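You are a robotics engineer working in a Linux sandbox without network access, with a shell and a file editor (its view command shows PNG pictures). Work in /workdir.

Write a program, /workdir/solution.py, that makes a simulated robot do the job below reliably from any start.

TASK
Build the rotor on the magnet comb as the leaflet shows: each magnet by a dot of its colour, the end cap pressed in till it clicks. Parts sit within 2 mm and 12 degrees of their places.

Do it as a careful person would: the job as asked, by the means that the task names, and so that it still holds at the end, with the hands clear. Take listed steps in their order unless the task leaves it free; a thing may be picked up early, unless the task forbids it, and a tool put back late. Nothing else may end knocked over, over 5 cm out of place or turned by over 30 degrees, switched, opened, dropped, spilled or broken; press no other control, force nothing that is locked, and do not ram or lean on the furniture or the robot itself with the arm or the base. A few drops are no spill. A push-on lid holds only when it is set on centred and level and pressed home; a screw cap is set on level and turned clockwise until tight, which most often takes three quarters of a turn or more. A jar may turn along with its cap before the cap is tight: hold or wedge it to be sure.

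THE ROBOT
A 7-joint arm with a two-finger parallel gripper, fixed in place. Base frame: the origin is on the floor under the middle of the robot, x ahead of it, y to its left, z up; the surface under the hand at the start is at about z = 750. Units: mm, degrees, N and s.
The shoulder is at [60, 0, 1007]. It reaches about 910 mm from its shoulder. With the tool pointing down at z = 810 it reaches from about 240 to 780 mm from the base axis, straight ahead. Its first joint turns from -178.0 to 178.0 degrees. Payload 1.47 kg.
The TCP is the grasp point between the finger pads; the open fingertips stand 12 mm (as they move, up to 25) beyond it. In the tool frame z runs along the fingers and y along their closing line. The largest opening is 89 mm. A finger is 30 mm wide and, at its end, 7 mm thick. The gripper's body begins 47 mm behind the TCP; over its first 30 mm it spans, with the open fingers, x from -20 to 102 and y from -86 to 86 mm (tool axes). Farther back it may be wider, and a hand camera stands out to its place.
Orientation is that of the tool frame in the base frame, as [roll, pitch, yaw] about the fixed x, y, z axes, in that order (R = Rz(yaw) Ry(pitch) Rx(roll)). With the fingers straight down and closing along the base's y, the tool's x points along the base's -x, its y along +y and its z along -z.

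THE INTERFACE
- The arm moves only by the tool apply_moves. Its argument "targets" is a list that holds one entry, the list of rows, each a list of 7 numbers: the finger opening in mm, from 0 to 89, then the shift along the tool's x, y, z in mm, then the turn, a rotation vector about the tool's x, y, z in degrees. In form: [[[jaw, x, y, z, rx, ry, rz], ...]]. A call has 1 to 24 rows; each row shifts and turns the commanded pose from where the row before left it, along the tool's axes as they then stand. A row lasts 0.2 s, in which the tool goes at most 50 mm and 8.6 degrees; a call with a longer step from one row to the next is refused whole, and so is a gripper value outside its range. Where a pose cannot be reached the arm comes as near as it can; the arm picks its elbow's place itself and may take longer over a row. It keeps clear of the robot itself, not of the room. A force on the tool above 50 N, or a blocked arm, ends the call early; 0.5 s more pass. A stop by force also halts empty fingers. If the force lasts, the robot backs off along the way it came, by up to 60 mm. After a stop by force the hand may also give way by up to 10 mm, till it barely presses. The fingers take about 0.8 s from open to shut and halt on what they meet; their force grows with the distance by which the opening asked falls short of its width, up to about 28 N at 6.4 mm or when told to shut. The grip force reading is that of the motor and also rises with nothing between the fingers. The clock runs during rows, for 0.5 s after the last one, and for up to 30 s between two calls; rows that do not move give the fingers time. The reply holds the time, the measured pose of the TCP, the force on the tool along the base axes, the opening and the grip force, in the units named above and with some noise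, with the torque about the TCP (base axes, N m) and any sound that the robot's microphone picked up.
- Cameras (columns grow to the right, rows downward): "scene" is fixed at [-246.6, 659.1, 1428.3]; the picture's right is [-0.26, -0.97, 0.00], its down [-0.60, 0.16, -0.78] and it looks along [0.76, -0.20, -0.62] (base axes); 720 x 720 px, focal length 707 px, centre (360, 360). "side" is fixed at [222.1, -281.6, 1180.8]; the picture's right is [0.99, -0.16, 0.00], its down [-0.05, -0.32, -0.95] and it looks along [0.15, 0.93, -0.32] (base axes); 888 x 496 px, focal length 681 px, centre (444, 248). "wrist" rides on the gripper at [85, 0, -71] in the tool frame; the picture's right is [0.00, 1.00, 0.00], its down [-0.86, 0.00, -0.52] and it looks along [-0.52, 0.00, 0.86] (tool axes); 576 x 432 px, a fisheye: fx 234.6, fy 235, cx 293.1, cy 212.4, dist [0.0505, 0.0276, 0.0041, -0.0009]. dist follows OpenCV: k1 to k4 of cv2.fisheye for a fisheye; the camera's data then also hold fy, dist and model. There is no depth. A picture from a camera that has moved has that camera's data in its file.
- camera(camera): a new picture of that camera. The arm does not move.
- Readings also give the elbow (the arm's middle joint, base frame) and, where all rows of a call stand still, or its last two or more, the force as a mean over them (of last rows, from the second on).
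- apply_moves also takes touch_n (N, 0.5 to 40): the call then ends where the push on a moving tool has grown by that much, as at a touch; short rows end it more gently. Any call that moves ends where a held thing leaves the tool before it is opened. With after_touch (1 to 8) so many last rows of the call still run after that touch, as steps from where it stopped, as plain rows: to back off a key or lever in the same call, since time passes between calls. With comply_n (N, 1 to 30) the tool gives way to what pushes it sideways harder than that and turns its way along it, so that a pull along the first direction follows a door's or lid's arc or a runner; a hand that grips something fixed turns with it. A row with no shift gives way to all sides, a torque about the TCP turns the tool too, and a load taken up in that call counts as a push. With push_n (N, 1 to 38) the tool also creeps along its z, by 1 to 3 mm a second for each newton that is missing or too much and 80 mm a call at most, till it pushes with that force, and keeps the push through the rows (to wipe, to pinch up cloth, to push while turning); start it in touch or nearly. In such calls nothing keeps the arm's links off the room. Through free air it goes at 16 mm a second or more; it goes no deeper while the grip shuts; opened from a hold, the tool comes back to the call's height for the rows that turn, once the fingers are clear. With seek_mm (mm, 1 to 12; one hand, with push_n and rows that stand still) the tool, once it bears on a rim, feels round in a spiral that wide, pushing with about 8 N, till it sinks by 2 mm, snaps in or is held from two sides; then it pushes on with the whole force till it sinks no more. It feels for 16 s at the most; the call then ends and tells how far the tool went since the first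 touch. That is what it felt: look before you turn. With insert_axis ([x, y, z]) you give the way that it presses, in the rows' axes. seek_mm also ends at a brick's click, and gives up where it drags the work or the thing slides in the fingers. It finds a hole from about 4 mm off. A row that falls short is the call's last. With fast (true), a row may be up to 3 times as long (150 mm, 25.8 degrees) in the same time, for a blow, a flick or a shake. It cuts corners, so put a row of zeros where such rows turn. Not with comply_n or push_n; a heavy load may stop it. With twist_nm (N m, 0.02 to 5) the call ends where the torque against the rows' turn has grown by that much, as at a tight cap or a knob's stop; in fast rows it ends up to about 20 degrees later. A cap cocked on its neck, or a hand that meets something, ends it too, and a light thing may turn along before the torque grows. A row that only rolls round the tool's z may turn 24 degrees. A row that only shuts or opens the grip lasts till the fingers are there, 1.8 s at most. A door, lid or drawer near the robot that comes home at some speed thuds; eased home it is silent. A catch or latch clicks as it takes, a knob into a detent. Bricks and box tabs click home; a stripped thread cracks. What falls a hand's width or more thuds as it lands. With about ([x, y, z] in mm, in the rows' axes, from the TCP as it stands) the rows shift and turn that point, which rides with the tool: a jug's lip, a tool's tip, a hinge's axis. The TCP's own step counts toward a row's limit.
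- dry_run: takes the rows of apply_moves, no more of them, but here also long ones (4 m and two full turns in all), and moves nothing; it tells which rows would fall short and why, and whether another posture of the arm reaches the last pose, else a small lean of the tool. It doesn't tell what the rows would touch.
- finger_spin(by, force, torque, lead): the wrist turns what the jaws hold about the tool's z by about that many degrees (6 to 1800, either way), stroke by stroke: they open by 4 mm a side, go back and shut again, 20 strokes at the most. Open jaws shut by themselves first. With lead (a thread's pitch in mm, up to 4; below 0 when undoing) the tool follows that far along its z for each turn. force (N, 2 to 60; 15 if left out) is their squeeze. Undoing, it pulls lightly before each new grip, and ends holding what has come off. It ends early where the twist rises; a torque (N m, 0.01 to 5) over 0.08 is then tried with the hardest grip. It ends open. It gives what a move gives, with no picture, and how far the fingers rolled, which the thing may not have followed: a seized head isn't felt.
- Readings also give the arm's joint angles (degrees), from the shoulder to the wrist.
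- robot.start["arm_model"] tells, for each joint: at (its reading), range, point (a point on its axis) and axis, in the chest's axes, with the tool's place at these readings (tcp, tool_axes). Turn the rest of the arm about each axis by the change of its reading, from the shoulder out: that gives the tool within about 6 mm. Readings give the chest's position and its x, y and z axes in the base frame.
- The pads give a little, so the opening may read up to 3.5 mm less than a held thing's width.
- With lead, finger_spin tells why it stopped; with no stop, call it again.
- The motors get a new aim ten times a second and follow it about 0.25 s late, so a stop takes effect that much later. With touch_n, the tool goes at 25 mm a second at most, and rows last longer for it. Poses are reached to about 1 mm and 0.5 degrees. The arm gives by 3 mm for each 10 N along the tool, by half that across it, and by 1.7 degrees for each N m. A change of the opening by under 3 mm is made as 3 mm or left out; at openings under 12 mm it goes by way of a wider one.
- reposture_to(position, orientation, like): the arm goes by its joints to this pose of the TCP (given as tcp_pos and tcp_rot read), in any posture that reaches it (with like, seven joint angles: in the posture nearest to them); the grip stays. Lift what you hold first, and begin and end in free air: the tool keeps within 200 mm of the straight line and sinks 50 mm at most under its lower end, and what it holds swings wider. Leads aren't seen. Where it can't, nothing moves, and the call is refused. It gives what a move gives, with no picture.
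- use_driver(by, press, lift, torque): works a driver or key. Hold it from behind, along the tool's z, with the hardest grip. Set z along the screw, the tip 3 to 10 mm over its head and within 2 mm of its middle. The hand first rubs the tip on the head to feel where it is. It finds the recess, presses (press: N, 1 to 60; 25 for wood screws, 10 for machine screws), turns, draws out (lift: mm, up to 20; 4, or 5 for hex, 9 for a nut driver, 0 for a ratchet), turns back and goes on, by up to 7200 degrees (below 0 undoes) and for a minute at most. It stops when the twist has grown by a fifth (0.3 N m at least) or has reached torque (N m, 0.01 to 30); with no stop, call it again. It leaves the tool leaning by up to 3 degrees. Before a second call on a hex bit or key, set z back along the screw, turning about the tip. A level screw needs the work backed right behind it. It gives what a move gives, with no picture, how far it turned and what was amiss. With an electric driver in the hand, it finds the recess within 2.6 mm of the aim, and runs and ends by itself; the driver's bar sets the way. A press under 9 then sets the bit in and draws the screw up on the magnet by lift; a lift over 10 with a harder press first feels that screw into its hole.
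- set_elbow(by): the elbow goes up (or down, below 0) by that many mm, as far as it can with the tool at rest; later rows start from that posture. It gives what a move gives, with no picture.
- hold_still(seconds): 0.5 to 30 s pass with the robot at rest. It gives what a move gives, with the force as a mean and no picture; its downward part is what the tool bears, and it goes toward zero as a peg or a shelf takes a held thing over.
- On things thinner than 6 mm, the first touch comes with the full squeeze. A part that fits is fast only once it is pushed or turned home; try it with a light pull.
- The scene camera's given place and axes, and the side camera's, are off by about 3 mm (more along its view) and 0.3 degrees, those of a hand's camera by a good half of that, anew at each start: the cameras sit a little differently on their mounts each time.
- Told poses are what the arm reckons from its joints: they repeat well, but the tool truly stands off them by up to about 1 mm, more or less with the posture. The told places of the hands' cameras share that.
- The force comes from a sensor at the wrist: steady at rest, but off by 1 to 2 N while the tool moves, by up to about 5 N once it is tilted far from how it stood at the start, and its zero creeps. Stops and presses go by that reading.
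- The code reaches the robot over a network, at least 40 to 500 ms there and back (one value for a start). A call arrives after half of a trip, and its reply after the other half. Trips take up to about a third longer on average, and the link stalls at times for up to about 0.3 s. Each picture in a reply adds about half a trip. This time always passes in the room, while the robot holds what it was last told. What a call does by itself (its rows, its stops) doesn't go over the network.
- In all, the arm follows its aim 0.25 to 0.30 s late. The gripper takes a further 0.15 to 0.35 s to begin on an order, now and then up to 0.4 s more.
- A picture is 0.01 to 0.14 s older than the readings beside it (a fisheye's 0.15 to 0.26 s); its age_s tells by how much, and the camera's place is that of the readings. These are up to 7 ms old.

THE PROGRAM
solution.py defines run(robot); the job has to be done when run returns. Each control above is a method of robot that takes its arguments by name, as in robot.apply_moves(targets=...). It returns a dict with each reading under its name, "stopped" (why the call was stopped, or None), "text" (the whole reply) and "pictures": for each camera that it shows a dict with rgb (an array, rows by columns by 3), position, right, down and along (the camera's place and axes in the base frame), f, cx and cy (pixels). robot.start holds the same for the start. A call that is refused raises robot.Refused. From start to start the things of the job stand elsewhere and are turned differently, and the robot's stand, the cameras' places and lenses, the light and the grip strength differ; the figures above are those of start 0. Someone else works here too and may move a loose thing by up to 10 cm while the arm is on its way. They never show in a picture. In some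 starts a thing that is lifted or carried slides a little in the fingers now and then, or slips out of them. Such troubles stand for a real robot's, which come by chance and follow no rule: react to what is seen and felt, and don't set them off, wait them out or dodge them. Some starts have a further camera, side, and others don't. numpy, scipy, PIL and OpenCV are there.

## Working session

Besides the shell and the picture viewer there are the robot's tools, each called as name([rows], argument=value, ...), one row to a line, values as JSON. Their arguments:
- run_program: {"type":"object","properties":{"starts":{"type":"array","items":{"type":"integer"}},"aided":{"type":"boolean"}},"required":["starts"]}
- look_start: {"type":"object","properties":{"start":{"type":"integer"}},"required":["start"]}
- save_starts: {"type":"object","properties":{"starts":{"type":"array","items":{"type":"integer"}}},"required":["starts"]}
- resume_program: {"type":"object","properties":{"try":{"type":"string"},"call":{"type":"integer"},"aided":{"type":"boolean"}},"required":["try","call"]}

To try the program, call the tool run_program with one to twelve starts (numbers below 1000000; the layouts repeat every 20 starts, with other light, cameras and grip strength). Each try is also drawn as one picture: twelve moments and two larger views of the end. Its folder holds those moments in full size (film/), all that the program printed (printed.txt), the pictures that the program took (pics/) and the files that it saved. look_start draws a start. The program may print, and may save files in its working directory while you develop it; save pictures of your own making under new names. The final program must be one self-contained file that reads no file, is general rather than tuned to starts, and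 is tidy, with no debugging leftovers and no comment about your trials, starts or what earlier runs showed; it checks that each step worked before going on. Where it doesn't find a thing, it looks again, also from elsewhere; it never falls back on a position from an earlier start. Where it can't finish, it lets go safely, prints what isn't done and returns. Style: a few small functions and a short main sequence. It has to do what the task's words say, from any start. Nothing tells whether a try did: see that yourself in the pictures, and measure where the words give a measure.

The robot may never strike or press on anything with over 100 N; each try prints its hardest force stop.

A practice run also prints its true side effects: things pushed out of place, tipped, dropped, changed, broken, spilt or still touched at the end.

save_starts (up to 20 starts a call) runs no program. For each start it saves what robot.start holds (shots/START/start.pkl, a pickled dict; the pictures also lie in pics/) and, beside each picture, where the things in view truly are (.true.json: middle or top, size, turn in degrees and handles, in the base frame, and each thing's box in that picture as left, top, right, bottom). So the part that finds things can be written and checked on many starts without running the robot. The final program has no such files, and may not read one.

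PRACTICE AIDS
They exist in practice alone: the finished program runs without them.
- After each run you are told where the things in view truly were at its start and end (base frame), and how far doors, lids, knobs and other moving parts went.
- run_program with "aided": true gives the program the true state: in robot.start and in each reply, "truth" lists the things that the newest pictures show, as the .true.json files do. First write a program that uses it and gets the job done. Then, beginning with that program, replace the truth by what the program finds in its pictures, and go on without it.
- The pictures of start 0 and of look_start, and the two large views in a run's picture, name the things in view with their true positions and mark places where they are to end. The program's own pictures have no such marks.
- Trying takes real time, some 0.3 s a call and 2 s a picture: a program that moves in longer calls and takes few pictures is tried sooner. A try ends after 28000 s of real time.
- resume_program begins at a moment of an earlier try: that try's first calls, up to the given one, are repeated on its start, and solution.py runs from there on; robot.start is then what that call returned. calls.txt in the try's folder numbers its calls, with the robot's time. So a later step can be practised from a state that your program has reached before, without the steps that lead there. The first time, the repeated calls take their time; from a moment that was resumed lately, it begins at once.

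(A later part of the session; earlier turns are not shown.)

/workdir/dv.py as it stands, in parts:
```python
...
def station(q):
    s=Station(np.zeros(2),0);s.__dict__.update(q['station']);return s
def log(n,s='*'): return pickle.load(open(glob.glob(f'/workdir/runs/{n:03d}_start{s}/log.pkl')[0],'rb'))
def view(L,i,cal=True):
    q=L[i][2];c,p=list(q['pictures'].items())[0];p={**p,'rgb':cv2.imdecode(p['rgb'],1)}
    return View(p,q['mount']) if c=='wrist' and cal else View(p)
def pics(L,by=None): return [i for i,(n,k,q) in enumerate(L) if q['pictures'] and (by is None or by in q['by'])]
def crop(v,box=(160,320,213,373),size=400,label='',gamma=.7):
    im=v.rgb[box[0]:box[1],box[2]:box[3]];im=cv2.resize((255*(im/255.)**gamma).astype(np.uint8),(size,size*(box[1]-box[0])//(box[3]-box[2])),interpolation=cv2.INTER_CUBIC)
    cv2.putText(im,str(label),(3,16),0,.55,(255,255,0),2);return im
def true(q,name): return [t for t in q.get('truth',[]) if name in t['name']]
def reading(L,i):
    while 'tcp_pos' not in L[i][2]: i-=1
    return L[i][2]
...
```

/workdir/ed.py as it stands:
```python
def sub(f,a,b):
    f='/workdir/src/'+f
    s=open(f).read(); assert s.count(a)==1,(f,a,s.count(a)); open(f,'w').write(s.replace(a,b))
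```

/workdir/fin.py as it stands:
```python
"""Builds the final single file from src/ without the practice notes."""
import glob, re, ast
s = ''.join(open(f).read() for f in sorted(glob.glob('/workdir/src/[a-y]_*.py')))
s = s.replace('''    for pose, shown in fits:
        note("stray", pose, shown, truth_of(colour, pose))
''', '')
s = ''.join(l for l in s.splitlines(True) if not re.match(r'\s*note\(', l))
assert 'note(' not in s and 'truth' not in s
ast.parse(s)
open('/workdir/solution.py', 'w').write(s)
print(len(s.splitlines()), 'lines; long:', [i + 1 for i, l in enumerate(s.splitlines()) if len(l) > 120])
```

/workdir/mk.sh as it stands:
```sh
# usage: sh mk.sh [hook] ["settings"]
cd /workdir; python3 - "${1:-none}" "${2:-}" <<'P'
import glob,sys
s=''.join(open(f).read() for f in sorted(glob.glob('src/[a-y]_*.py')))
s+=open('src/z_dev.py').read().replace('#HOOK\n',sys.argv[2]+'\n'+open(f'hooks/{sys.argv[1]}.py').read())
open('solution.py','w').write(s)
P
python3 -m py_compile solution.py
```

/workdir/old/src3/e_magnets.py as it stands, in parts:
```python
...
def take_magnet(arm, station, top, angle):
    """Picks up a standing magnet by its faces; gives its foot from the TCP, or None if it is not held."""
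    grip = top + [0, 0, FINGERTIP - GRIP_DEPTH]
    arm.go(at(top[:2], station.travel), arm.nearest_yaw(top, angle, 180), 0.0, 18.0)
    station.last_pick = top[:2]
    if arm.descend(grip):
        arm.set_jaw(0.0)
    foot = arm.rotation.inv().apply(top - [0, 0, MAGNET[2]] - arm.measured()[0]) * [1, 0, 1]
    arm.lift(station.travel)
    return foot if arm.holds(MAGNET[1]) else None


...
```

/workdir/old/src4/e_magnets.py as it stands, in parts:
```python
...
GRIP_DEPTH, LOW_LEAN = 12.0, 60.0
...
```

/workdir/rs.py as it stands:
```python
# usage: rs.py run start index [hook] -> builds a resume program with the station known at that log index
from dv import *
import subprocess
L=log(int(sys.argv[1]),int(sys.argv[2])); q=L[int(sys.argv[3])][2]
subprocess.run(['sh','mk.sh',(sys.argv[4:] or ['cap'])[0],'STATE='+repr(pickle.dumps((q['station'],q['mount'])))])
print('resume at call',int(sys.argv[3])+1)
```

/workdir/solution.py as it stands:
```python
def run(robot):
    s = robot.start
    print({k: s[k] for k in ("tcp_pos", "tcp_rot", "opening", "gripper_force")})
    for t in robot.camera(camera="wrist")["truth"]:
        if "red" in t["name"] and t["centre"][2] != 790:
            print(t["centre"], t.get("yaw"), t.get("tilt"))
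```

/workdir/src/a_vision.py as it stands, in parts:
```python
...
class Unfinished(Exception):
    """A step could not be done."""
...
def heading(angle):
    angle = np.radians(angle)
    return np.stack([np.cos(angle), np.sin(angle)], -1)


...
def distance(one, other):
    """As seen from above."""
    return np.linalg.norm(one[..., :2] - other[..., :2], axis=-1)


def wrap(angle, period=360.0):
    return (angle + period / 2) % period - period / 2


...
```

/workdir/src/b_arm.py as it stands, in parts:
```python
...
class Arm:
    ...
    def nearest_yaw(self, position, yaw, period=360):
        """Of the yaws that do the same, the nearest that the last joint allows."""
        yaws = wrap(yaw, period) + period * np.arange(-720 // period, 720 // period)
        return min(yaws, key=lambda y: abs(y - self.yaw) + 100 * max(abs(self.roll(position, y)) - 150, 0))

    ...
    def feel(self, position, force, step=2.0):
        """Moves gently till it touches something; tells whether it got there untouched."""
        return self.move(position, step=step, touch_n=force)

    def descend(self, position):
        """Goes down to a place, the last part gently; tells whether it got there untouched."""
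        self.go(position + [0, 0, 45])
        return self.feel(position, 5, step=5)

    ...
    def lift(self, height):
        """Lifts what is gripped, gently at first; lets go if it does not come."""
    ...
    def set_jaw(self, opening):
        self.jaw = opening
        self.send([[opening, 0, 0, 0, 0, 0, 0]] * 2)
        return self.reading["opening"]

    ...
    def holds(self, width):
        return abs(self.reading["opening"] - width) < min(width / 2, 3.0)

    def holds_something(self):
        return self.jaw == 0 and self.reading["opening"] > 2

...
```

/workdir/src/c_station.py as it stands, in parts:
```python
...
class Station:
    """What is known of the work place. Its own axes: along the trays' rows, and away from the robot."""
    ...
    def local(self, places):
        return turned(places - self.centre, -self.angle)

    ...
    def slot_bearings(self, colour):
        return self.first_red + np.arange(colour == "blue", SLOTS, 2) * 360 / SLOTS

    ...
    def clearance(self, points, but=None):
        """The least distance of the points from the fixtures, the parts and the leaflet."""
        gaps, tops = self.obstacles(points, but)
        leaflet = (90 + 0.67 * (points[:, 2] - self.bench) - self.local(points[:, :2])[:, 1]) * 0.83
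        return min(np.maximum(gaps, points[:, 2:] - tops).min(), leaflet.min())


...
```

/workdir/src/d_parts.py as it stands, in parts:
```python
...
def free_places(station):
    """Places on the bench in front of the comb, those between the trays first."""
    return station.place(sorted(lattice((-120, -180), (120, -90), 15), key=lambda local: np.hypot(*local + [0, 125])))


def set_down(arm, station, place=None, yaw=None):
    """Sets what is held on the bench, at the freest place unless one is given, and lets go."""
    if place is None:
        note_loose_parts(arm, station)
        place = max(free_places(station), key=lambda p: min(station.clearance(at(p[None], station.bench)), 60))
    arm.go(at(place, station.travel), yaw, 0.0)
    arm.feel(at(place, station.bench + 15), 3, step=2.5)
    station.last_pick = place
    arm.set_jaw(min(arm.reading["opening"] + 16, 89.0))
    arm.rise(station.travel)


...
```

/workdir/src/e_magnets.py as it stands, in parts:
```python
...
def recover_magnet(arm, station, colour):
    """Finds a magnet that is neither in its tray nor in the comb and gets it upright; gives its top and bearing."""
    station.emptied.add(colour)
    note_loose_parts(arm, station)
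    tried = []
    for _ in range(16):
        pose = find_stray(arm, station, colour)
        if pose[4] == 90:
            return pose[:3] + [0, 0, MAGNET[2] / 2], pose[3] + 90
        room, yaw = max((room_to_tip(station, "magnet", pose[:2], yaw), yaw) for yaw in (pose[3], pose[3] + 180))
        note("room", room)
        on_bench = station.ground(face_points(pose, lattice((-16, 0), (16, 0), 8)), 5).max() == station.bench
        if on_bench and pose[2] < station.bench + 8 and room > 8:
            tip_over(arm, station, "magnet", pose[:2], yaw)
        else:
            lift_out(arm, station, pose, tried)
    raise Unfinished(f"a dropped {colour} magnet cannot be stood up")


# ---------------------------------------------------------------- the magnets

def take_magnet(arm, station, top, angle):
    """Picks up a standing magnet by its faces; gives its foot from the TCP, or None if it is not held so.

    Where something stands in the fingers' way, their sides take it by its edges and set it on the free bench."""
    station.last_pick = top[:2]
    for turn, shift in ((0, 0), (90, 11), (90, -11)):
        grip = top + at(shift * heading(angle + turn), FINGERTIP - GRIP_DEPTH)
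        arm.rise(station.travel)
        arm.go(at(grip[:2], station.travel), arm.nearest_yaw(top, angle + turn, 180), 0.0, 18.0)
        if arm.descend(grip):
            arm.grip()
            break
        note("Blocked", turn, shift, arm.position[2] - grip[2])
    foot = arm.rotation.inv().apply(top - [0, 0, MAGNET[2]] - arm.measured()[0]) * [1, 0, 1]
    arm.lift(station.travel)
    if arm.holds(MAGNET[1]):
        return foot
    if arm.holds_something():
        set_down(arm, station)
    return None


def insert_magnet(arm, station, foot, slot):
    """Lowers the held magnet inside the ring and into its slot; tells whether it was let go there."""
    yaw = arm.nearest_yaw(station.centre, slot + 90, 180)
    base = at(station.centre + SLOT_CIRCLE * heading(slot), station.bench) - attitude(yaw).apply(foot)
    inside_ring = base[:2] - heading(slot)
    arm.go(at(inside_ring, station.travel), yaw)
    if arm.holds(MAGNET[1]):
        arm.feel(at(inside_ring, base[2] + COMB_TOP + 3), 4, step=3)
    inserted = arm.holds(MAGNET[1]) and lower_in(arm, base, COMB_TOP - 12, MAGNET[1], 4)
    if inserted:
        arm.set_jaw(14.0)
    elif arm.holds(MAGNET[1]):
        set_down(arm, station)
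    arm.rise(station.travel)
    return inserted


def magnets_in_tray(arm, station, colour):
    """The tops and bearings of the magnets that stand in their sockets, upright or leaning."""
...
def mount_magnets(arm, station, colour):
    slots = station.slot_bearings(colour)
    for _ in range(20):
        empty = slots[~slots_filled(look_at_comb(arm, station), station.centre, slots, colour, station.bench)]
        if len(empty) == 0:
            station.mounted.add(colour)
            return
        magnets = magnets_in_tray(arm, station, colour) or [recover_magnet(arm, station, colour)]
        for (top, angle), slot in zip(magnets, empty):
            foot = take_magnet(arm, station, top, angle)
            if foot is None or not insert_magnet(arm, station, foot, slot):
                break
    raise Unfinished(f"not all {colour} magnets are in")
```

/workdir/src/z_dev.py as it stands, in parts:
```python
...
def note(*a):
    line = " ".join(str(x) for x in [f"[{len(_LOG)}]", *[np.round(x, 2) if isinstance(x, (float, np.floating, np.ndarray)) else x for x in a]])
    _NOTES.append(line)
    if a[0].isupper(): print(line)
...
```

```bash
cd /workdir && python3 - <<'P'
import sys; sys.path.insert(0,'/workdir')
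from ed import sub
sub('d_parts.py','''def set_down(arm, station, place=None, yaw=None):''','''def freest(station, places):
    return max(places, key=lambda place: min(station.clearance(at(place[None], station.bench)), 60))


def set_down(arm, station, place=None, yaw=None):''')
sub('d_parts.py','''        place = max(free_places(station), key=lambda p: min(station.clearance(at(p[None], station.bench)), 60))
''','''        place = freest(station, free_places(station))
''')
sub('e_magnets.py','''    raise Unfinished(f"a dropped {colour} magnet cannot be stood up")
''','''    raise Unfinished(f"a dropped {colour} magnet cannot be stood up")


def grip_outermost(arm, grips):
    """Edges along the grips, shutting the fingers at each, till their side gets hold of something."""
    jaw = arm.jaw
    for grip in grips:
        arm.feel(grip, 3)
        arm.grip()
        note("Edge", arm.reading["opening"])
        if arm.holds_something():
            return
        arm.set_jaw(jaw)


def part_magnets(arm, station, colour):
    """Two magnets that stand together are gripped as one, so the outer one along the trays' rows is set apart.

    Where the fingers get both, they set them down in line with the rows, and the second round parts them."""
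    for _ in range(2):
        top, _ = recover_magnet(arm, station, colour)
        yaw = arm.nearest_yaw(top, station.angle, 180)
        grips = top + at(np.arange(30, 12, -2.5)[:, None] * heading(yaw), FINGERTIP - GRIP_DEPTH)
        arm.go(at(grips[0, :2], station.travel), yaw, 0.0, 34.0)
        if arm.descend(grips[0]):
            grip_outermost(arm, grips)
        arm.lift(station.travel)
        if arm.holds_something():
            place = freest(station, [place for place in free_places(station) if distance(place, top) > 60])
            set_down(arm, station, place, arm.nearest_yaw(place, station.angle - 90, 180))
''')
sub('e_magnets.py','''    slots = station.slot_bearings(colour)
    for _ in range(20):
''','''    slots, went_in = station.slot_bearings(colour), True
    for _ in range(20):
''')
sub('e_magnets.py','''        magnets = magnets_in_tray(arm, station, colour) or [recover_magnet(arm, station, colour)]
        for (top, angle), slot in zip(magnets, empty):
            foot = take_magnet(arm, station, top, angle)
            if foot is None or not insert_magnet(arm, station, foot, slot):
                break
''','''        magnets = magnets_in_tray(arm, station, colour)
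        if not magnets and not went_in and len(empty) > 1:
            part_magnets(arm, station, colour)
        for (top, angle), slot in zip(magnets or [recover_magnet(arm, station, colour)], empty):
            foot = take_magnet(arm, station, top, angle)
            went_in = foot is not None and insert_magnet(arm, station, foot, slot)
            if not went_in:
                break
''')
P
cat > hooks/reds.py <<'P'
def learn_station(arm):
    s = Station(np.zeros(2), 0); d, arm.mount = pickle.loads(STATE); s.__dict__.update(d); s.mounted.add("ring"); return s
def mount_ring(arm, station): pass
def mount_cap(arm, station): pass
_mm = mount_magnets
def mount_magnets(arm, station, colour):
    if colour == "red": _mm(arm, station, colour)
_sd = set_down
def set_down(arm, station, *a):
    o = arm.reading["opening"]; _sd(arm, station, *a)
    q = arm.robot.camera(camera="scene")
    note("SET", o, [(station.local(np.array(t["centre"][:2])).round().tolist(), t["centre"][2], round(wrap(t["yaw"] - station.angle, 180))) for t in q["truth"] if "red" in t["name"] and t["centre"][2] != 790])
P
python3 rs.py 36 7179 -1 reds
```

```text
resume at call 0
```

resume_program(try="035_start7179", call=144, aided=true)

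```text
start 7179: the program ran to its end; ended at 684 s after 196 calls; force stops 0; side effects: none; picture: runs/038_start7179/film.png
truly, at the start (base frame, mm): steel rotor ring middle [392.0, 272.0, 769.0], turned -60.0 degrees; red magnet blank middle [266.0, 481.0, 772.0], turned -45.0 degrees; red magnet blank middle [285.0, 461.0, 772.0], turned -45.0 degrees; red magnet blank middle [305.0, 441.0, 772.0], turned -45.0 degrees; red magnet blank middle [325.0, 422.0, 772.0], turned -45.0 degrees; red magnet blank middle [307.0, 502.0, 772.0], turned -45.0 degrees; red magnet blank middle [326.0, 482.0, 772.0], turned -45.0 degrees; red magnet blank middle [346.0, 463.0, 772.0], turned -45.0 degrees; blue magnet blank middle [506.0, 241.0, 772.0], turned -45.0 degrees; blue magnet blank middle [526.0, 221.0, 772.0], turned -45.0 degrees; blue magnet blank middle [546.0, 201.0, 772.0], turned -45.0 degrees; blue magnet blank middle [566.0, 181.0, 772.0], turned -45.0 degrees; blue magnet blank middle [547.0, 262.0, 772.0], turned -45.0 degrees; blue magnet blank middle [567.0, 242.0, 772.0], turned -45.0 degrees; blue magnet blank middle [587.0, 222.0, 772.0], turned -45.0 degrees; spoked end cap middle [598.0, 338.0, 761.0], turned -106.0 degrees
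truly, at the end (base frame, mm): steel rotor ring middle [495.0, 410.0, 793.0], turned -56.0 degrees; red magnet blank middle [516.0, 397.0, 790.0], turned 60.0 degrees; red magnet blank middle [517.0, 419.0, 790.0], turned -71.0 degrees; red magnet blank middle [503.0, 433.0, 790.0], turned -19.0 degrees; red magnet blank middle [482.0, 430.0, 790.0], turned 31.0 degrees; red magnet blank middle [471.0, 413.0, 790.0], turned -93.0 degrees; red magnet blank middle [497.0, 386.0, 790.0], turned -174.0 degrees; red magnet blank middle [477.0, 393.0, 790.0], turned -46.0 degrees; blue magnet blank middle [506.0, 241.0, 772.0], turned -45.0 degrees; blue magnet blank middle [526.0, 221.0, 772.0], turned -45.0 degrees; blue magnet blank middle [546.0, 201.0, 772.0], turned -45.0 degrees; blue magnet blank middle [566.0, 181.0, 772.0], turned -45.0 degrees; blue magnet blank middle [547.0, 262.0, 772.0], turned -45.0 degrees; blue magnet blank middle [567.0, 242.0, 772.0], turned -45.0 degrees; blue magnet blank middle [587.0, 222.0, 772.0], turned -45.0 degrees; spoked end cap middle [598.0, 338.0, 761.0], turned -106.0 degrees
[50] SET 8.1 [([-1.0, -122.0], 766.0, -1), ([-1.0, -118.0], 766.0, 0)]
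[87] SET 8.1 [([-13.0, -161.0], 766.0, -90), ([-18.0, -161.0], 766.0, -90)]
[123] SET 8.1 [([-13.0, -161.0], 766.0, -90), ([45.0, -166.0], 766.0, 0)]
[167] STOP stopped in row 4: the held thing left the tool; the commande ['mount_magnets', 'take_magnet', 'lift'] 5 [ -14. -162.] 861.0
The rotor is built.
real 302
```

resume_program(try="035_start7179", call=442, aided=true)

```text
start 7179: the program ran to its end; ended at 1636 s after 361 calls; force stops 0; side effects: none; picture: runs/039_start7179/film.png
truly, at the start (base frame, mm): steel rotor ring middle [392.0, 272.0, 769.0], turned -60.0 degrees; red magnet blank middle [266.0, 481.0, 772.0], turned -45.0 degrees; red magnet blank middle [285.0, 461.0, 772.0], turned -45.0 degrees; red magnet blank middle [305.0, 441.0, 772.0], turned -45.0 degrees; red magnet blank middle [325.0, 422.0, 772.0], turned -45.0 degrees; red magnet blank middle [307.0, 502.0, 772.0], turned -45.0 degrees; red magnet blank middle [326.0, 482.0, 772.0], turned -45.0 degrees; red magnet blank middle [346.0, 463.0, 772.0], turned -45.0 degrees; blue magnet blank middle [506.0, 241.0, 772.0], turned -45.0 degrees; blue magnet blank middle [526.0, 221.0, 772.0], turned -45.0 degrees; blue magnet blank middle [546.0, 201.0, 772.0], turned -45.0 degrees; blue magnet blank middle [566.0, 181.0, 772.0], turned -45.0 degrees; blue magnet blank middle [547.0, 262.0, 772.0], turned -45.0 degrees; blue magnet blank middle [567.0, 242.0, 772.0], turned -45.0 degrees; blue magnet blank middle [587.0, 222.0, 772.0], turned -45.0 degrees; spoked end cap middle [598.0, 338.0, 761.0], turned -106.0 degrees
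truly, at the end (base frame, mm): steel rotor ring middle [495.0, 410.0, 793.0], turned -58.0 degrees; red magnet blank middle [515.0, 397.0, 790.0], turned -122.0 degrees; red magnet blank middle [517.0, 419.0, 790.0], turned -71.0 degrees; red magnet blank middle [503.0, 433.0, 790.0], turned -19.0 degrees; red magnet blank middle [482.0, 430.0, 790.0], turned 31.0 degrees; red magnet blank middle [471.0, 413.0, 790.0], turned -92.0 degrees; red magnet blank middle [497.0, 386.0, 790.0], turned -174.0 degrees; red magnet blank middle [478.0, 393.0, 790.0], turned -46.0 degrees; blue magnet blank middle [506.0, 241.0, 772.0], turned -45.0 degrees; blue magnet blank middle [526.0, 221.0, 772.0], turned -45.0 degrees; blue magnet blank middle [546.0, 201.0, 772.0], turned -45.0 degrees; blue magnet blank middle [566.0, 181.0, 772.0], turned -45.0 degrees; blue magnet blank middle [547.0, 262.0, 772.0], turned -45.0 degrees; blue magnet blank middle [567.0, 242.0, 772.0], turned -45.0 degrees; blue magnet blank middle [587.0, 222.0, 772.0], turned -45.0 degrees; spoked end cap middle [598.0, 338.0, 761.0], turned -106.0 degrees
[93] SET 3.9 [([-1.0, -115.0], 766.0, -90), ([-0.0, -123.0], 766.0, -90)]
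[157] SET 3.9 [([1.0, -95.0], 754.0, -2), ([28.0, -163.0], 754.0, -31)]
[239] SET 8.1 [([1.0, -95.0], 754.0, -2), ([1.0, -179.0], 752.0, -82)]
[315] SET 3.9 [([29.0, -164.0], 754.0, 53)]
The rotor is built.
real 684
```

resume_program(try="035_start7179", call=225, aided=true)

```text
start 7179: the program ran to its end; ended at 1215 s after 354 calls; force stops 0; side effects: none; picture: runs/040_start7179/film.png
truly, at the start (base frame, mm): steel rotor ring middle [392.0, 272.0, 769.0], turned -60.0 degrees; red magnet blank middle [266.0, 481.0, 772.0], turned -45.0 degrees; red magnet blank middle [285.0, 461.0, 772.0], turned -45.0 degrees; red magnet blank middle [305.0, 441.0, 772.0], turned -45.0 degrees; red magnet blank middle [325.0, 422.0, 772.0], turned -45.0 degrees; red magnet blank middle [307.0, 502.0, 772.0], turned -45.0 degrees; red magnet blank middle [326.0, 482.0, 772.0], turned -45.0 degrees; red magnet blank middle [346.0, 463.0, 772.0], turned -45.0 degrees; blue magnet blank middle [506.0, 241.0, 772.0], turned -45.0 degrees; blue magnet blank middle [526.0, 221.0, 772.0], turned -45.0 degrees; blue magnet blank middle [546.0, 201.0, 772.0], turned -45.0 degrees; blue magnet blank middle [566.0, 181.0, 772.0], turned -45.0 degrees; blue magnet blank middle [547.0, 262.0, 772.0], turned -45.0 degrees; blue magnet blank middle [567.0, 242.0, 772.0], turned -45.0 degrees; blue magnet blank middle [587.0, 222.0, 772.0], turned -45.0 degrees; spoked end cap middle [598.0, 338.0, 761.0], turned -106.0 degrees
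truly, at the end (base frame, mm): steel rotor ring middle [495.0, 410.0, 793.0], turned -56.0 degrees; red magnet blank middle [497.0, 386.0, 790.0], turned -173.0 degrees; red magnet blank middle [517.0, 419.0, 790.0], turned -71.0 degrees; red magnet blank middle [503.0, 433.0, 790.0], turned -19.0 degrees; red magnet blank middle [482.0, 430.0, 790.0], turned 31.0 degrees; red magnet blank middle [471.0, 413.0, 790.0], turned -92.0 degrees; red magnet blank middle [515.0, 398.0, 790.0], turned 58.0 degrees; red magnet blank middle [477.0, 393.0, 790.0], turned -46.0 degrees; blue magnet blank middle [506.0, 241.0, 772.0], turned -45.0 degrees; blue magnet blank middle [526.0, 221.0, 772.0], turned -45.0 degrees; blue magnet blank middle [546.0, 201.0, 772.0], turned -45.0 degrees; blue magnet blank middle [566.0, 181.0, 772.0], turned -45.0 degrees; blue magnet blank middle [547.0, 262.0, 772.0], turned -45.0 degrees; blue magnet blank middle [567.0, 242.0, 772.0], turned -45.0 degrees; blue magnet blank middle [587.0, 222.0, 772.0], turned -45.0 degrees; spoked end cap middle [598.0, 338.0, 761.0], turned -106.0 degrees
[44] SET 8.1 [([-3.0, -121.0], 766.0, -88), ([1.0, -118.0], 766.0, -88)]
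[84] SET 8.1 [([-15.0, -167.0], 766.0, -1), ([1.0, -118.0], 766.0, -89)]
[120] SET 3.9 [([45.0, -164.0], 766.0, -90), ([1.0, -118.0], 766.0, -89)]
[134] STOP stopped in row 4: the held thing left the tool; the commande ['mount_magnets', 'take_magnet', 'lift'] 5 [  46. -164.] 861.0
[178] SET 8.1 [([-30.0, -166.0], 766.0, 0), ([1.0, -118.0], 766.0, -89)]
[214] SET 3.9 [([30.0, -162.0], 766.0, -90), ([1.0, -118.0], 766.0, -89)]
[259] STOP stopped in row 4: the held thing left the tool; the commande ['mount_magnets', 'insert_magnet', 'go'] 4 [23.  6.] 867.0
[286] STOP stopped in row 6: the held thing left the tool; the commande ['mount_magnets', 'recover_magnet', 'lift_out'] 6 [  3. -82.] 785.0
[308] SET 3.9 [([29.0, -164.0], 754.0, 58)]
The rotor is built.
real 649
```

```bash
cd /workdir && python3 - <<'P'
import sys; sys.path.insert(0,'/workdir')
from ed import sub
sub('e_magnets.py','''    slots, went_in = station.slot_bearings(colour), True
''','''    slots, misfit = station.slot_bearings(colour), False
''')
sub('e_magnets.py','''        if not magnets and not went_in and len(empty) > 1:
''','''        if misfit and not magnets and len(empty) > 1:
''')
sub('e_magnets.py','''            went_in = foot is not None and insert_magnet(arm, station, foot, slot)
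            if not went_in:
                break
''','''            if foot is None or not insert_magnet(arm, station, foot, slot):
                break
        misfit = arm.holds_something()
        if misfit:
            set_down(arm, station)
''')
sub('e_magnets.py','''    if arm.holds(MAGNET[1]):
        return foot
    if arm.holds_something():
        set_down(arm, station)
    return None
''','''    return foot if arm.holds(MAGNET[1]) else None
''')
sub('e_magnets.py','''        arm.set_jaw(14.0)
    elif arm.holds(MAGNET[1]):
        set_down(arm, station)
''','''        arm.set_jaw(14.0)
''')
sub('e_magnets.py','''their sides take it by its edges and set it on the free bench."""''','''their sides take it by its edges, to be set down elsewhere."""''')
P
cat hooks/drop.py
```

```text
_insert, _mount = insert_magnet, mount_magnets
_DROP = {"left": 0, "rng": None}
def insert_magnet(arm, station, foot, slot):
    if _DROP["rng"] is None: _DROP["rng"] = np.random.default_rng(int(abs(arm.robot.start["tcp_pos"][0] * 10 + arm.robot.start["tcp_pos"][2] * 1000)) + SEED)
    rng = _DROP["rng"]
    if _DROP["left"] > 0 and rng.random() < PROB:
        _DROP["left"] -= 1
        goal = at(station.centre, station.travel)
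        far = rng.uniform(3, FAR); way = (goal - arm.position) / np.linalg.norm(goal - arm.position)
        step = rng.uniform(8, 14)
        arm.move(arm.position + way * max(far - 2 * step, 1), arm.yaw + rng.uniform(-15, 15))
        arm.move(arm.position + way * min(4 * step, 2 * far), arm.yaw + rng.uniform(-20, 20), jaw=9.0, step=step)
        arm.set_jaw(0.0)
        note("dropped", far)
        return False
    return _insert(arm, station, foot, slot)
def mount_magnets(arm, station, colour):
    _DROP["left"] = DROPS[colour]
    _mount(arm, station, colour)
    if colour == "red" and not DROPS["blue"]: raise Unfinished("stress test done")
```

```bash
cd /workdir && sh mk.sh drop "SEED=11;PROB=0.9;FAR=55;DROPS={'red':3,'blue':0}" && echo ok
```

```text
ok
```

run_program(starts=[0,2,4,7,9,12,15,18], aided=true)

```text
start 0: the program ran to its end; ended at 873 s after 383 calls; force stops 0; side effects: none; picture: runs/041_start0/film.png
truly, at the start (base frame, mm): steel rotor ring middle [318.0, 694.0, 769.0], turned -74.0 degrees; red magnet blank middle [230.0, 587.0, 772.0], turned -45.0 degrees; red magnet blank middle [250.0, 567.0, 772.0], turned -45.0 degrees; red magnet blank middle [270.0, 547.0, 772.0], turned -45.0 degrees; red magnet blank middle [290.0, 528.0, 772.0], turned -45.0 degrees; red magnet blank middle [271.0, 608.0, 772.0], turned -45.0 degrees; red magnet blank middle [291.0, 588.0, 772.0], turned -45.0 degrees; red magnet blank middle [311.0, 569.0, 772.0], turned -45.0 degrees; blue magnet blank middle [471.0, 347.0, 772.0], turned -45.0 degrees; blue magnet blank middle [491.0, 327.0, 772.0], turned -45.0 degrees; blue magnet blank middle [510.0, 307.0, 772.0], turned -45.0 degrees; blue magnet blank middle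 [530.0, 287.0, 772.0], turned -45.0 degrees; blue magnet blank middle [512.0, 368.0, 772.0], turned -45.0 degrees; blue magnet blank middle [532.0, 348.0, 772.0], turned -45.0 degrees; blue magnet blank middle [551.0, 328.0, 772.0], turned -45.0 degrees; spoked end cap middle [628.0, 401.0, 761.0], turned 132.0 degrees
truly, at the end (base frame, mm): steel rotor ring middle [459.0, 517.0, 793.0], turned -80.0 degrees; red magnet blank middle [480.0, 504.0, 790.0], turned -121.0 degrees; red magnet blank middle [462.0, 493.0, 790.0], turned 7.0 degrees; red magnet blank middle [442.0, 499.0, 790.0], turned 135.0 degrees; red magnet blank middle [482.0, 525.0, 790.0], turned -71.0 degrees; red magnet blank middle [467.0, 539.0, 790.0], turned -18.0 degrees; red magnet blank middle [446.0, 537.0, 790.0], turned 29.0 degrees; red magnet blank middle [436.0, 519.0, 790.0], turned -96.0 degrees; blue magnet blank middle [471.0, 347.0, 772.0], turned -45.0 degrees; blue magnet blank middle [491.0, 327.0, 772.0], turned -45.0 degrees; blue magnet blank middle [510.0, 307.0, 772.0], turned -45.0 degrees; blue magnet blank middle [530.0, 287.0, 772.0], turned -45.0 degrees; blue magnet blank middle [512.0, 368.0, 772.0], turned -45.0 degrees; blue magnet blank middle [532.0, 348.0, 772.0], turned -45.0 degrees; blue magnet blank middle [551.0, 328.0, 772.0], turned -45.0 degrees; spoked end cap middle [628.0, 401.0, 761.0], turned 132.0 degrees
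[38] MOVED [ -4.64 -11.25] 0.06
Stopped, as stress test done. Not done: the blue magnets, the end cap.
real 1011

start 2: the program ran to its end; ended at 986 s after 529 calls; force stops 0; side effects: none; picture: runs/041_start2/film.png
truly, at the start (base frame, mm): steel rotor ring middle [380.0, 336.0, 769.0], turned -87.0 degrees; red magnet blank middle [230.0, 516.0, 772.0], turned -45.0 degrees; red magnet blank middle [250.0, 496.0, 772.0], turned -45.0 degrees; red magnet blank middle [270.0, 477.0, 772.0], turned -45.0 degrees; red magnet blank middle [290.0, 457.0, 772.0], turned -45.0 degrees; red magnet blank middle [271.0, 538.0, 772.0], turned -45.0 degrees; red magnet blank middle [291.0, 518.0, 772.0], turned -45.0 degrees; red magnet blank middle [311.0, 498.0, 772.0], turned -45.0 degrees; blue magnet blank middle [471.0, 276.0, 772.0], turned -45.0 degrees; blue magnet blank middle [491.0, 256.0, 772.0], turned -45.0 degrees; blue magnet blank middle [510.0, 236.0, 772.0], turned -45.0 degrees; blue magnet blank middle [530.0, 217.0, 772.0], turned -45.0 degrees; blue magnet blank middle [512.0, 297.0, 772.0], turned -45.0 degrees; blue magnet blank middle [532.0, 277.0, 772.0], turned -45.0 degrees; blue magnet blank middle [551.0, 258.0, 772.0], turned -45.0 degrees; spoked end cap middle [591.0, 310.0, 761.0], turned -70.0 degrees
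truly, at the end (base frame, mm): 
[38] MOVED [-3.39 -3.72] 0.02
[118] STOP stopped in row 4: the held thing left the tool; the commande ['mount_magnets', 'take_magnet', 'lift'] 4 [-197.  -68.] 867.0
[260] STOP stopped in row 6: the held thing left the tool; the commande ['mount_magnets', 'recover_magnet', 'tip_over'] 6 [ -52. -179.] 784.0
Stopped, as stress test done. Not done: the blue magnets, the end cap.
real 1177

start 4: the program ran to its end; ended at 1512 s after 755 calls; force stops 0; side effects: none; picture: runs/041_start4/film.png
truly, at the start (base frame, mm): steel rotor ring middle [479.0, 353.0, 769.0], turned -4.0 degrees; red magnet blank middle [124.0, 481.0, 772.0], turned -45.0 degrees; red magnet blank middle [144.0, 461.0, 772.0], turned -45.0 degrees; red magnet blank middle [164.0, 441.0, 772.0], turned -45.0 degrees; red magnet blank middle [184.0, 422.0, 772.0], turned -45.0 degrees; red magnet blank middle [165.0, 502.0, 772.0], turned -45.0 degrees; red magnet blank middle [185.0, 482.0, 772.0], turned -45.0 degrees; red magnet blank middle [205.0, 463.0, 772.0], turned -45.0 degrees; blue magnet blank middle [365.0, 241.0, 772.0], turned -45.0 degrees; blue magnet blank middle [385.0, 221.0, 772.0], turned -45.0 degrees; blue magnet blank middle [404.0, 201.0, 772.0], turned -45.0 degrees; blue magnet blank middle [424.0, 181.0, 772.0], turned -45.0 degrees; blue magnet blank middle [406.0, 262.0, 772.0], turned -45.0 degrees; blue magnet blank middle [426.0, 242.0, 772.0], turned -45.0 degrees; blue magnet blank middle [445.0, 222.0, 772.0], turned -45.0 degrees; spoked end cap middle [266.0, 279.0, 761.0], turned 85.0 degrees
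truly, at the end (base frame, mm): steel rotor ring middle [353.0, 410.0, 793.0], turned 150.0 degrees; red magnet blank middle [336.0, 393.0, 790.0], turned -45.0 degrees; red magnet blank middle [374.0, 397.0, 790.0], turned -123.0 degrees; red magnet blank middle [356.0, 386.0, 790.0], turned -174.0 degrees; red magnet blank middle [376.0, 418.0, 790.0], turned -70.0 degrees; red magnet blank middle [362.0, 433.0, 790.0], turned -18.0 degrees; red magnet blank middle [340.0, 430.0, 790.0], turned 33.0 degrees; red magnet blank middle [330.0, 413.0, 790.0], turned 83.0 degrees; blue magnet blank middle [365.0, 241.0, 772.0], turned -45.0 degrees; blue magnet blank middle [385.0, 221.0, 772.0], turned -45.0 degrees; blue magnet blank middle [404.0, 201.0, 772.0], turned -45.0 degrees; blue magnet blank middle [424.0, 181.0, 772.0], turned -45.0 degrees; blue magnet blank middle [406.0, 262.0, 772.0], turned -45.0 degrees; blue magnet blank middle [426.0, 242.0, 772.0], turned -45.0 degrees; blue magnet blank middle [445.0, 222.0, 772.0], turned -45.0 degrees; spoked end cap middle [266.0, 279.0, 761.0], turned 85.0 degrees
[211] STOP stopped in row 3: the held thing left the tool; the commande ['mount_magnets', 'recover_magnet', 'tip_over'] 3 [ 127. -187.] 814.0
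[463] STOP stopped in row 3: the held thing left the tool; the commande ['mount_magnets', 'recover_magnet', 'lift_out'] 6 [-164.  -91.] 789.0
[545] STUCK 13.2 [-2.1 -2.4  1.3]
[582] STUCK 11.6 [ 0.8  3.6 -1.1]
[600] STOP stopped in row 3: the held thing left the tool; the commande ['mount_magnets', 'recover_magnet', 'lift_out'] 6 [-154.  -90.] 788.0
[615] STOP stopped in row 4: the held thing left the tool; the commande ['mount_magnets', 'recover_magnet', 'lift_out'] 6 [-163.  -90.] 788.0
[636] STOP stopped in row 3: the held thing left the tool; the commande ['mount_magnets', 'recover_magnet', 'lift_out'] 6 [-153.  -91.] 788.0
Stopped, as stress test done. Not done: the blue magnets, the end cap.
real 1637

start 7: the program ran to its end; ended at 725 s after 435 calls; force stops 0; side effects: none; picture: runs/041_start7/film.png
truly, at the start (base frame, mm): steel rotor ring middle [370.0, 504.0, 769.0], turned 128.0 degrees; red magnet blank middle [231.0, 445.0, 772.0], turned -45.0 degrees; red magnet blank middle [250.0, 426.0, 772.0], turned -45.0 degrees; red magnet blank middle [270.0, 406.0, 772.0], turned -45.0 degrees; red magnet blank middle [290.0, 386.0, 772.0], turned -45.0 degrees; red magnet blank middle [272.0, 467.0, 772.0], turned -45.0 degrees; red magnet blank middle [291.0, 447.0, 772.0], turned -45.0 degrees; red magnet blank middle [311.0, 427.0, 772.0], turned -45.0 degrees; blue magnet blank middle [471.0, 205.0, 772.0], turned -45.0 degrees; blue magnet blank middle [491.0, 185.0, 772.0], turned -45.0 degrees; blue magnet blank middle [511.0, 165.0, 772.0], turned -45.0 degrees; blue magnet blank middle [530.0, 146.0, 772.0], turned -45.0 degrees; blue magnet blank middle [512.0, 226.0, 772.0], turned -45.0 degrees; blue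 magnet blank middle [532.0, 206.0, 772.0], turned -45.0 degrees; blue magnet blank middle [552.0, 187.0, 772.0], turned -45.0 degrees; spoked end cap middle [323.0, 277.0, 761.0], turned 77.0 degrees
truly, at the end (base frame, mm): steel rotor ring middle [460.0, 374.0, 793.0], turned 84.0 degrees; red magnet blank middle [482.0, 383.0, 790.0], turned -75.0 degrees; red magnet blank middle [480.0, 362.0, 790.0], turned 57.0 degrees; red magnet blank middle [462.0, 350.0, 790.0], turned -174.0 degrees; red magnet blank middle [443.0, 358.0, 790.0], turned 136.0 degrees; red magnet blank middle [468.0, 398.0, 790.0], turned -21.0 degrees; red magnet blank middle [447.0, 395.0, 790.0], turned 33.0 degrees; red magnet blank middle [436.0, 378.0, 790.0], turned -101.0 degrees; blue magnet blank middle [471.0, 205.0, 772.0], turned -45.0 degrees; blue magnet blank middle [491.0, 185.0, 772.0], turned -45.0 degrees; blue magnet blank middle [511.0, 165.0, 772.0], turned -45.0 degrees; blue magnet blank middle [530.0, 146.0, 772.0], turned -45.0 degrees; blue magnet blank middle [512.0, 226.0, 772.0], turned -45.0 degrees; blue magnet blank middle [532.0, 206.0, 772.0], turned -45.0 degrees; blue magnet blank middle [552.0, 187.0, 772.0], turned -45.0 degrees; spoked end cap middle [323.0, 277.0, 761.0], turned 77.0 degrees
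Stopped, as stress test done. Not done: the blue magnets, the end cap.
real 915

start 9: the program ran to its end; ended at 1169 s after 690 calls; force stops 0; side effects: none; picture: runs/041_start9/film.png
truly, at the start (base frame, mm): steel rotor ring middle [403.0, 243.0, 769.0], turned -71.0 degrees; red magnet blank middle [266.0, 410.0, 772.0], turned -45.0 degrees; red magnet blank middle [286.0, 390.0, 772.0], turned -45.0 degrees; red magnet blank middle [305.0, 371.0, 772.0], turned -45.0 degrees; red magnet blank middle [325.0, 351.0, 772.0], turned -45.0 degrees; red magnet blank middle [307.0, 431.0, 772.0], turned -45.0 degrees; red magnet blank middle [327.0, 412.0, 772.0], turned -45.0 degrees; red magnet blank middle [346.0, 392.0, 772.0], turned -45.0 degrees; blue magnet blank middle [506.0, 170.0, 772.0], turned -45.0 degrees; blue magnet blank middle [526.0, 150.0, 772.0], turned -45.0 degrees; blue magnet blank middle [546.0, 130.0, 772.0], turned -45.0 degrees; blue magnet blank middle [566.0, 111.0, 772.0], turned -45.0 degrees; blue magnet blank middle [547.0, 191.0, 772.0], turned -45.0 degrees; blue magnet blank middle [567.0, 171.0, 772.0], turned -45.0 degrees; blue magnet blank middle [587.0, 152.0, 772.0], turned -45.0 degrees; spoked end cap middle [624.0, 244.0, 761.0], turned 117.0 degrees
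truly, at the end (base frame, mm): steel rotor ring middle [495.0, 339.0, 793.0], turned -65.0 degrees; red magnet blank middle [516.0, 327.0, 790.0], turned -121.0 degrees; red magnet blank middle [482.0, 360.0, 790.0], turned 32.0 degrees; red magnet blank middle [498.0, 316.0, 790.0], turned 6.0 degrees; red magnet blank middle [518.0, 347.0, 790.0], turned -70.0 degrees; red magnet blank middle [471.0, 342.0, 790.0], turned -94.0 degrees; red magnet blank middle [478.0, 322.0, 790.0], turned -45.0 degrees; red magnet blank middle [503.0, 362.0, 790.0], turned -19.0 degrees; blue magnet blank middle [506.0, 170.0, 772.0], turned -45.0 degrees; blue magnet blank middle [526.0, 150.0, 772.0], turned -45.0 degrees; blue magnet blank middle [546.0, 130.0, 772.0], turned -45.0 degrees; blue magnet blank middle [566.0, 111.0, 772.0], turned -45.0 degrees; blue magnet blank middle [547.0, 191.0, 772.0], turned -45.0 degrees; blue magnet blank middle [567.0, 171.0, 772.0], turned -45.0 degrees; blue magnet blank middle [587.0, 152.0, 772.0], turned -45.0 degrees; spoked end cap middle [624.0, 244.0, 761.0], turned 117.0 degrees
[41] ASIDE 0.0
[83] STOP stopped in row 5: the held thing left the tool; the commande ['mount_magnets', 'insert_magnet', 'insert_magnet'] 7 [-52. -23.] 868.0
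Stopped, as stress test done. Not done: the blue magnets, the end cap.
real 1462

start 12: the program ran to its end; ended at 811 s after 410 calls; force stops 0; side effects: none; picture: runs/041_start12/film.png
truly, at the start (base frame, mm): steel rotor ring middle [398.0, 333.0, 769.0], turned 16.0 degrees; red magnet blank middle [301.0, 516.0, 772.0], turned -45.0 degrees; red magnet blank middle [321.0, 497.0, 772.0], turned -45.0 degrees; red magnet blank middle [341.0, 477.0, 772.0], turned -45.0 degrees; red magnet blank middle [360.0, 457.0, 772.0], turned -45.0 degrees; red magnet blank middle [342.0, 538.0, 772.0], turned -45.0 degrees; red magnet blank middle [362.0, 518.0, 772.0], turned -45.0 degrees; red magnet blank middle [382.0, 498.0, 772.0], turned -45.0 degrees; blue magnet blank middle [542.0, 276.0, 772.0], turned -45.0 degrees; blue magnet blank middle [561.0, 256.0, 772.0], turned -45.0 degrees; blue magnet blank middle [581.0, 236.0, 772.0], turned -45.0 degrees; blue magnet blank middle [601.0, 217.0, 772.0], turned -45.0 degrees; blue magnet blank middle [583.0, 297.0, 772.0], turned -45.0 degrees; blue magnet blank middle [602.0, 277.0, 772.0], turned -45.0 degrees; blue magnet blank middle [622.0, 258.0, 772.0], turned -45.0 degrees; spoked end cap middle [645.0, 351.0, 761.0], turned 86.0 degrees
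truly, at the end (base frame, mm): steel rotor ring middle [530.0, 445.0, 793.0], turned 21.0 degrees; red magnet blank middle [553.0, 453.0, 790.0], turned -70.0 degrees; red magnet blank middle [551.0, 433.0, 790.0], turned 57.0 degrees; red magnet blank middle [513.0, 428.0, 790.0], turned -45.0 degrees; red magnet blank middle [533.0, 421.0, 790.0], turned 5.0 degrees; red magnet blank middle [538.0, 468.0, 790.0], turned -19.0 degrees; red magnet blank middle [517.0, 466.0, 790.0], turned 33.0 degrees; red magnet blank middle [507.0, 448.0, 790.0], turned -96.0 degrees; blue magnet blank middle [542.0, 276.0, 772.0], turned -45.0 degrees; blue magnet blank middle [561.0, 256.0, 772.0], turned -45.0 degrees; blue magnet blank middle [581.0, 236.0, 772.0], turned -45.0 degrees; blue magnet blank middle [601.0, 217.0, 772.0], turned -45.0 degrees; blue magnet blank middle [583.0, 297.0, 772.0], turned -45.0 degrees; blue magnet blank middle [602.0, 277.0, 772.0], turned -45.0 degrees; blue magnet blank middle [622.0, 258.0, 772.0], turned -45.0 degrees; spoked end cap middle [645.0, 351.0, 761.0], turned 86.0 degrees
[165] STOP stopped in row 3: the held thing left the tool; the commande ['mount_magnets', 'recover_magnet', 'lift_out'] 6 [-149.  -90.] 788.0
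Stopped, as stress test done. Not done: the blue magnets, the end cap.
real 974

start 15: the program ran to its end; ended at 778 s after 414 calls; force stops 0; side effects: none; picture: runs/041_start15/film.png
truly, at the start (base frame, mm): steel rotor ring middle [371.0, 458.0, 769.0], turned 120.0 degrees; red magnet blank middle [195.0, 410.0, 772.0], turned -45.0 degrees; red magnet blank middle [215.0, 390.0, 772.0], turned -45.0 degrees; red magnet blank middle [235.0, 371.0, 772.0], turned -45.0 degrees; red magnet blank middle [254.0, 351.0, 772.0], turned -45.0 degrees; red magnet blank middle [236.0, 431.0, 772.0], turned -45.0 degrees; red magnet blank middle [256.0, 412.0, 772.0], turned -45.0 degrees; red magnet blank middle [276.0, 392.0, 772.0], turned -45.0 degrees; blue magnet blank middle [436.0, 170.0, 772.0], turned -45.0 degrees; blue magnet blank middle [455.0, 150.0, 772.0], turned -45.0 degrees; blue magnet blank middle [475.0, 130.0, 772.0], turned -45.0 degrees; blue magnet blank middle [495.0, 111.0, 772.0], turned -45.0 degrees; blue magnet blank middle [477.0, 191.0, 772.0], turned -45.0 degrees; blue magnet blank middle [496.0, 171.0, 772.0], turned -45.0 degrees; blue magnet blank middle [516.0, 152.0, 772.0], turned -45.0 degrees; spoked end cap middle [283.0, 248.0, 761.0], turned -160.0 degrees
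truly, at the end (base frame, mm): steel rotor ring middle [424.0, 339.0, 793.0], turned -26.0 degrees; red magnet blank middle [445.0, 327.0, 790.0], turned 58.0 degrees; red magnet blank middle [407.0, 323.0, 790.0], turned 136.0 degrees; red magnet blank middle [427.0, 315.0, 790.0], turned -173.0 degrees; red magnet blank middle [447.0, 348.0, 790.0], turned -74.0 degrees; red magnet blank middle [432.0, 362.0, 790.0], turned -21.0 degrees; red magnet blank middle [411.0, 360.0, 790.0], turned 29.0 degrees; red magnet blank middle [400.0, 343.0, 790.0], turned -95.0 degrees; blue magnet blank middle [436.0, 170.0, 772.0], turned -45.0 degrees; blue magnet blank middle [455.0, 150.0, 772.0], turned -45.0 degrees; blue magnet blank middle [475.0, 130.0, 772.0], turned -45.0 degrees; blue magnet blank middle [495.0, 111.0, 772.0], turned -45.0 degrees; blue magnet blank middle [477.0, 191.0, 772.0], turned -45.0 degrees; blue magnet blank middle [496.0, 171.0, 772.0], turned -45.0 degrees; blue magnet blank middle [516.0, 152.0, 772.0], turned -45.0 degrees; spoked end cap middle [283.0, 248.0, 761.0], turned -160.0 degrees
Stopped, as stress test done. Not done: the blue magnets, the end cap.
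real 961

start 18: the program ran to its end; ended at 864 s after 436 calls; force stops 0; side effects: none; picture: runs/041_start18/film.png
truly, at the start (base frame, mm): steel rotor ring middle [305.0, 278.0, 769.0], turned -21.0 degrees; red magnet blank middle [378.0, 252.0, 772.0], turned -90.0 degrees; red magnet blank middle [378.0, 224.0, 772.0], turned -90.0 degrees; red magnet blank middle [378.0, 196.0, 772.0], turned -90.0 degrees; red magnet blank middle [378.0, 168.0, 772.0], turned -90.0 degrees; red magnet blank middle [422.0, 238.0, 772.0], turned -90.0 degrees; red magnet blank middle [422.0, 210.0, 772.0], turned -90.0 degrees; red magnet blank middle [422.0, 182.0, 772.0], turned -90.0 degrees; blue magnet blank middle [378.0, -88.0, 772.0], turned -90.0 degrees; blue magnet blank middle [378.0, -116.0, 772.0], turned -90.0 degrees; blue magnet blank middle [378.0, -144.0, 772.0], turned -90.0 degrees; blue magnet blank middle [378.0, -172.0, 772.0], turned -90.0 degrees; blue magnet blank middle [422.0, -102.0, 772.0], turned -90.0 degrees; blue magnet blank middle [422.0, -130.0, 772.0], turned -90.0 degrees; blue magnet blank middle [422.0, -158.0, 772.0], turned -90.0 degrees; spoked end cap middle [521.0, -108.0, 761.0], turned -77.0 degrees
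truly, at the end (base frame, mm): steel rotor ring middle [490.0, 40.0, 793.0], turned 19.0 degrees; red magnet blank middle [466.0, 40.0, 790.0], turned -90.0 degrees; red magnet blank middle [496.0, 17.0, 790.0], turned 13.0 degrees; red magnet blank middle [475.0, 59.0, 790.0], turned -142.0 degrees; red magnet blank middle [512.0, 30.0, 790.0], turned -114.0 degrees; red magnet blank middle [475.0, 21.0, 790.0], turned -39.0 degrees; red magnet blank middle [512.0, 50.0, 790.0], turned -65.0 degrees; red magnet blank middle [495.0, 64.0, 790.0], turned -12.0 degrees; blue magnet blank middle [378.0, -88.0, 772.0], turned -90.0 degrees; blue magnet blank middle [378.0, -116.0, 772.0], turned -90.0 degrees; blue magnet blank middle [378.0, -144.0, 772.0], turned -90.0 degrees; blue magnet blank middle [378.0, -172.0, 772.0], turned -90.0 degrees; blue magnet blank middle [422.0, -102.0, 772.0], turned -90.0 degrees; blue magnet blank middle [422.0, -130.0, 772.0], turned -90.0 degrees; blue magnet blank middle [422.0, -158.0, 772.0], turned -90.0 degrees; spoked end cap middle [521.0, -108.0, 761.0], turned -77.0 degrees
[111] STOP stopped in row 6: the held thing left the tool; the commande ['mount_magnets', 'insert_magnet', 'insert_magnet'] 6 [-10.  21.] 868.0
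[166] STUCK 20.3 [ 2.4 -2.1 -0.1]
[334] STUCK 21.4 [ 3.4 -3.1 -0.3]
Stopped, as stress test done. Not done: the blue magnets, the end cap.
real 1098
```

```bash
cd /workdir && python3 - <<'P'
from dv import *
L=log(41,2); i=pics(L,'look_at_comb')[-1]
print([(t['centre'],t['tilt']) for t in true(L[i][2],'red')])
print('drops',sum(open(f).read().count('dropped') for f in glob.glob('runs/041*/notes.txt')))
cv2.imwrite('v/s2.png',crop(view(L,i),(20,150,228,358),330,'start 2',1)[...,::-1])
P
cp -r src old/src6; python3 fin.py && cp solution.py old/final_v2.py && diff old/final_v1.py solution.py
```

```text
[]
drops 24
1262 lines; long: []
759a760,763
> def freest(station, places):
>     return max(places, key=lambda place: min(station.clearance(at(place[None], station.bench)), 60))
> 
> 
764c768
<         place = max(free_places(station), key=lambda p: min(station.clearance(at(p[None], station.bench)), 60))
---
>         place = freest(station, free_places(station))
1132a1137,1164
> def grip_outermost(arm, grips):
>     """Edges along the grips, shutting the fingers at each, till their side gets hold of something."""
>     jaw = arm.jaw
>     for grip in grips:
>         arm.feel(grip, 3)
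>         arm.grip()
>         if arm.holds_something():
>             return
>         arm.set_jaw(jaw)
> 
> 
> def part_magnets(arm, station, colour):
>     """Two magnets that stand together are gripped as one, so the outer one along the trays' rows is set apart.
> 
>     Where the fingers get both, they set them down in line with the rows, and the second round parts them."""
>     for _ in range(2):
>         top, _ = recover_magnet(arm, station, colour)
>         yaw = arm.nearest_yaw(top, station.angle, 180)
>         grips = top + at(np.arange(30, 12, -2.5)[:, None] * heading(yaw), FINGERTIP - GRIP_DEPTH)
>         arm.go(at(grips[0, :2], station.travel), yaw, 0.0, 34.0)
>         if arm.descend(grips[0]):
>             grip_outermost(arm, grips)
>         arm.lift(station.travel)
>         if arm.holds_something():
>             place = freest(station, [place for place in free_places(station) if distance(place, top) > 60])
>             set_down(arm, station, place, arm.nearest_yaw(place, station.angle - 90, 180))
> 
> 
1138c1170
<     Where something stands in the fingers' way, their sides take it by its edges and set it on the free bench."""
---
>     Where something stands in the fingers' way, their sides take it by its edges, to be set down elsewhere."""
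1149,1153c1181
<     if arm.holds(MAGNET[1]):
<         return foot
<     if arm.holds_something():
<         set_down(arm, station)
<     return None
---
>     return foot if arm.holds(MAGNET[1]) else None
1167,1168d1194
<     elif arm.holds(MAGNET[1]):
<         set_down(arm, station)
1184c1210
<     slots = station.slot_bearings(colour)
---
>     slots, misfit = station.slot_bearings(colour), False
1190,1191c1216,1219
<         magnets = magnets_in_tray(arm, station, colour) or [recover_magnet(arm, station, colour)]
<         for (top, angle), slot in zip(magnets, empty):
---
>         magnets = magnets_in_tray(arm, station, colour)
>         if misfit and not magnets and len(empty) > 1:
>             part_magnets(arm, station, colour)
>         for (top, angle), slot in zip(magnets or [recover_magnet(arm, station, colour)], empty):
1194a1223,1225
>         misfit = arm.holds_something()
>         if misfit:
>             set_down(arm, station)
```

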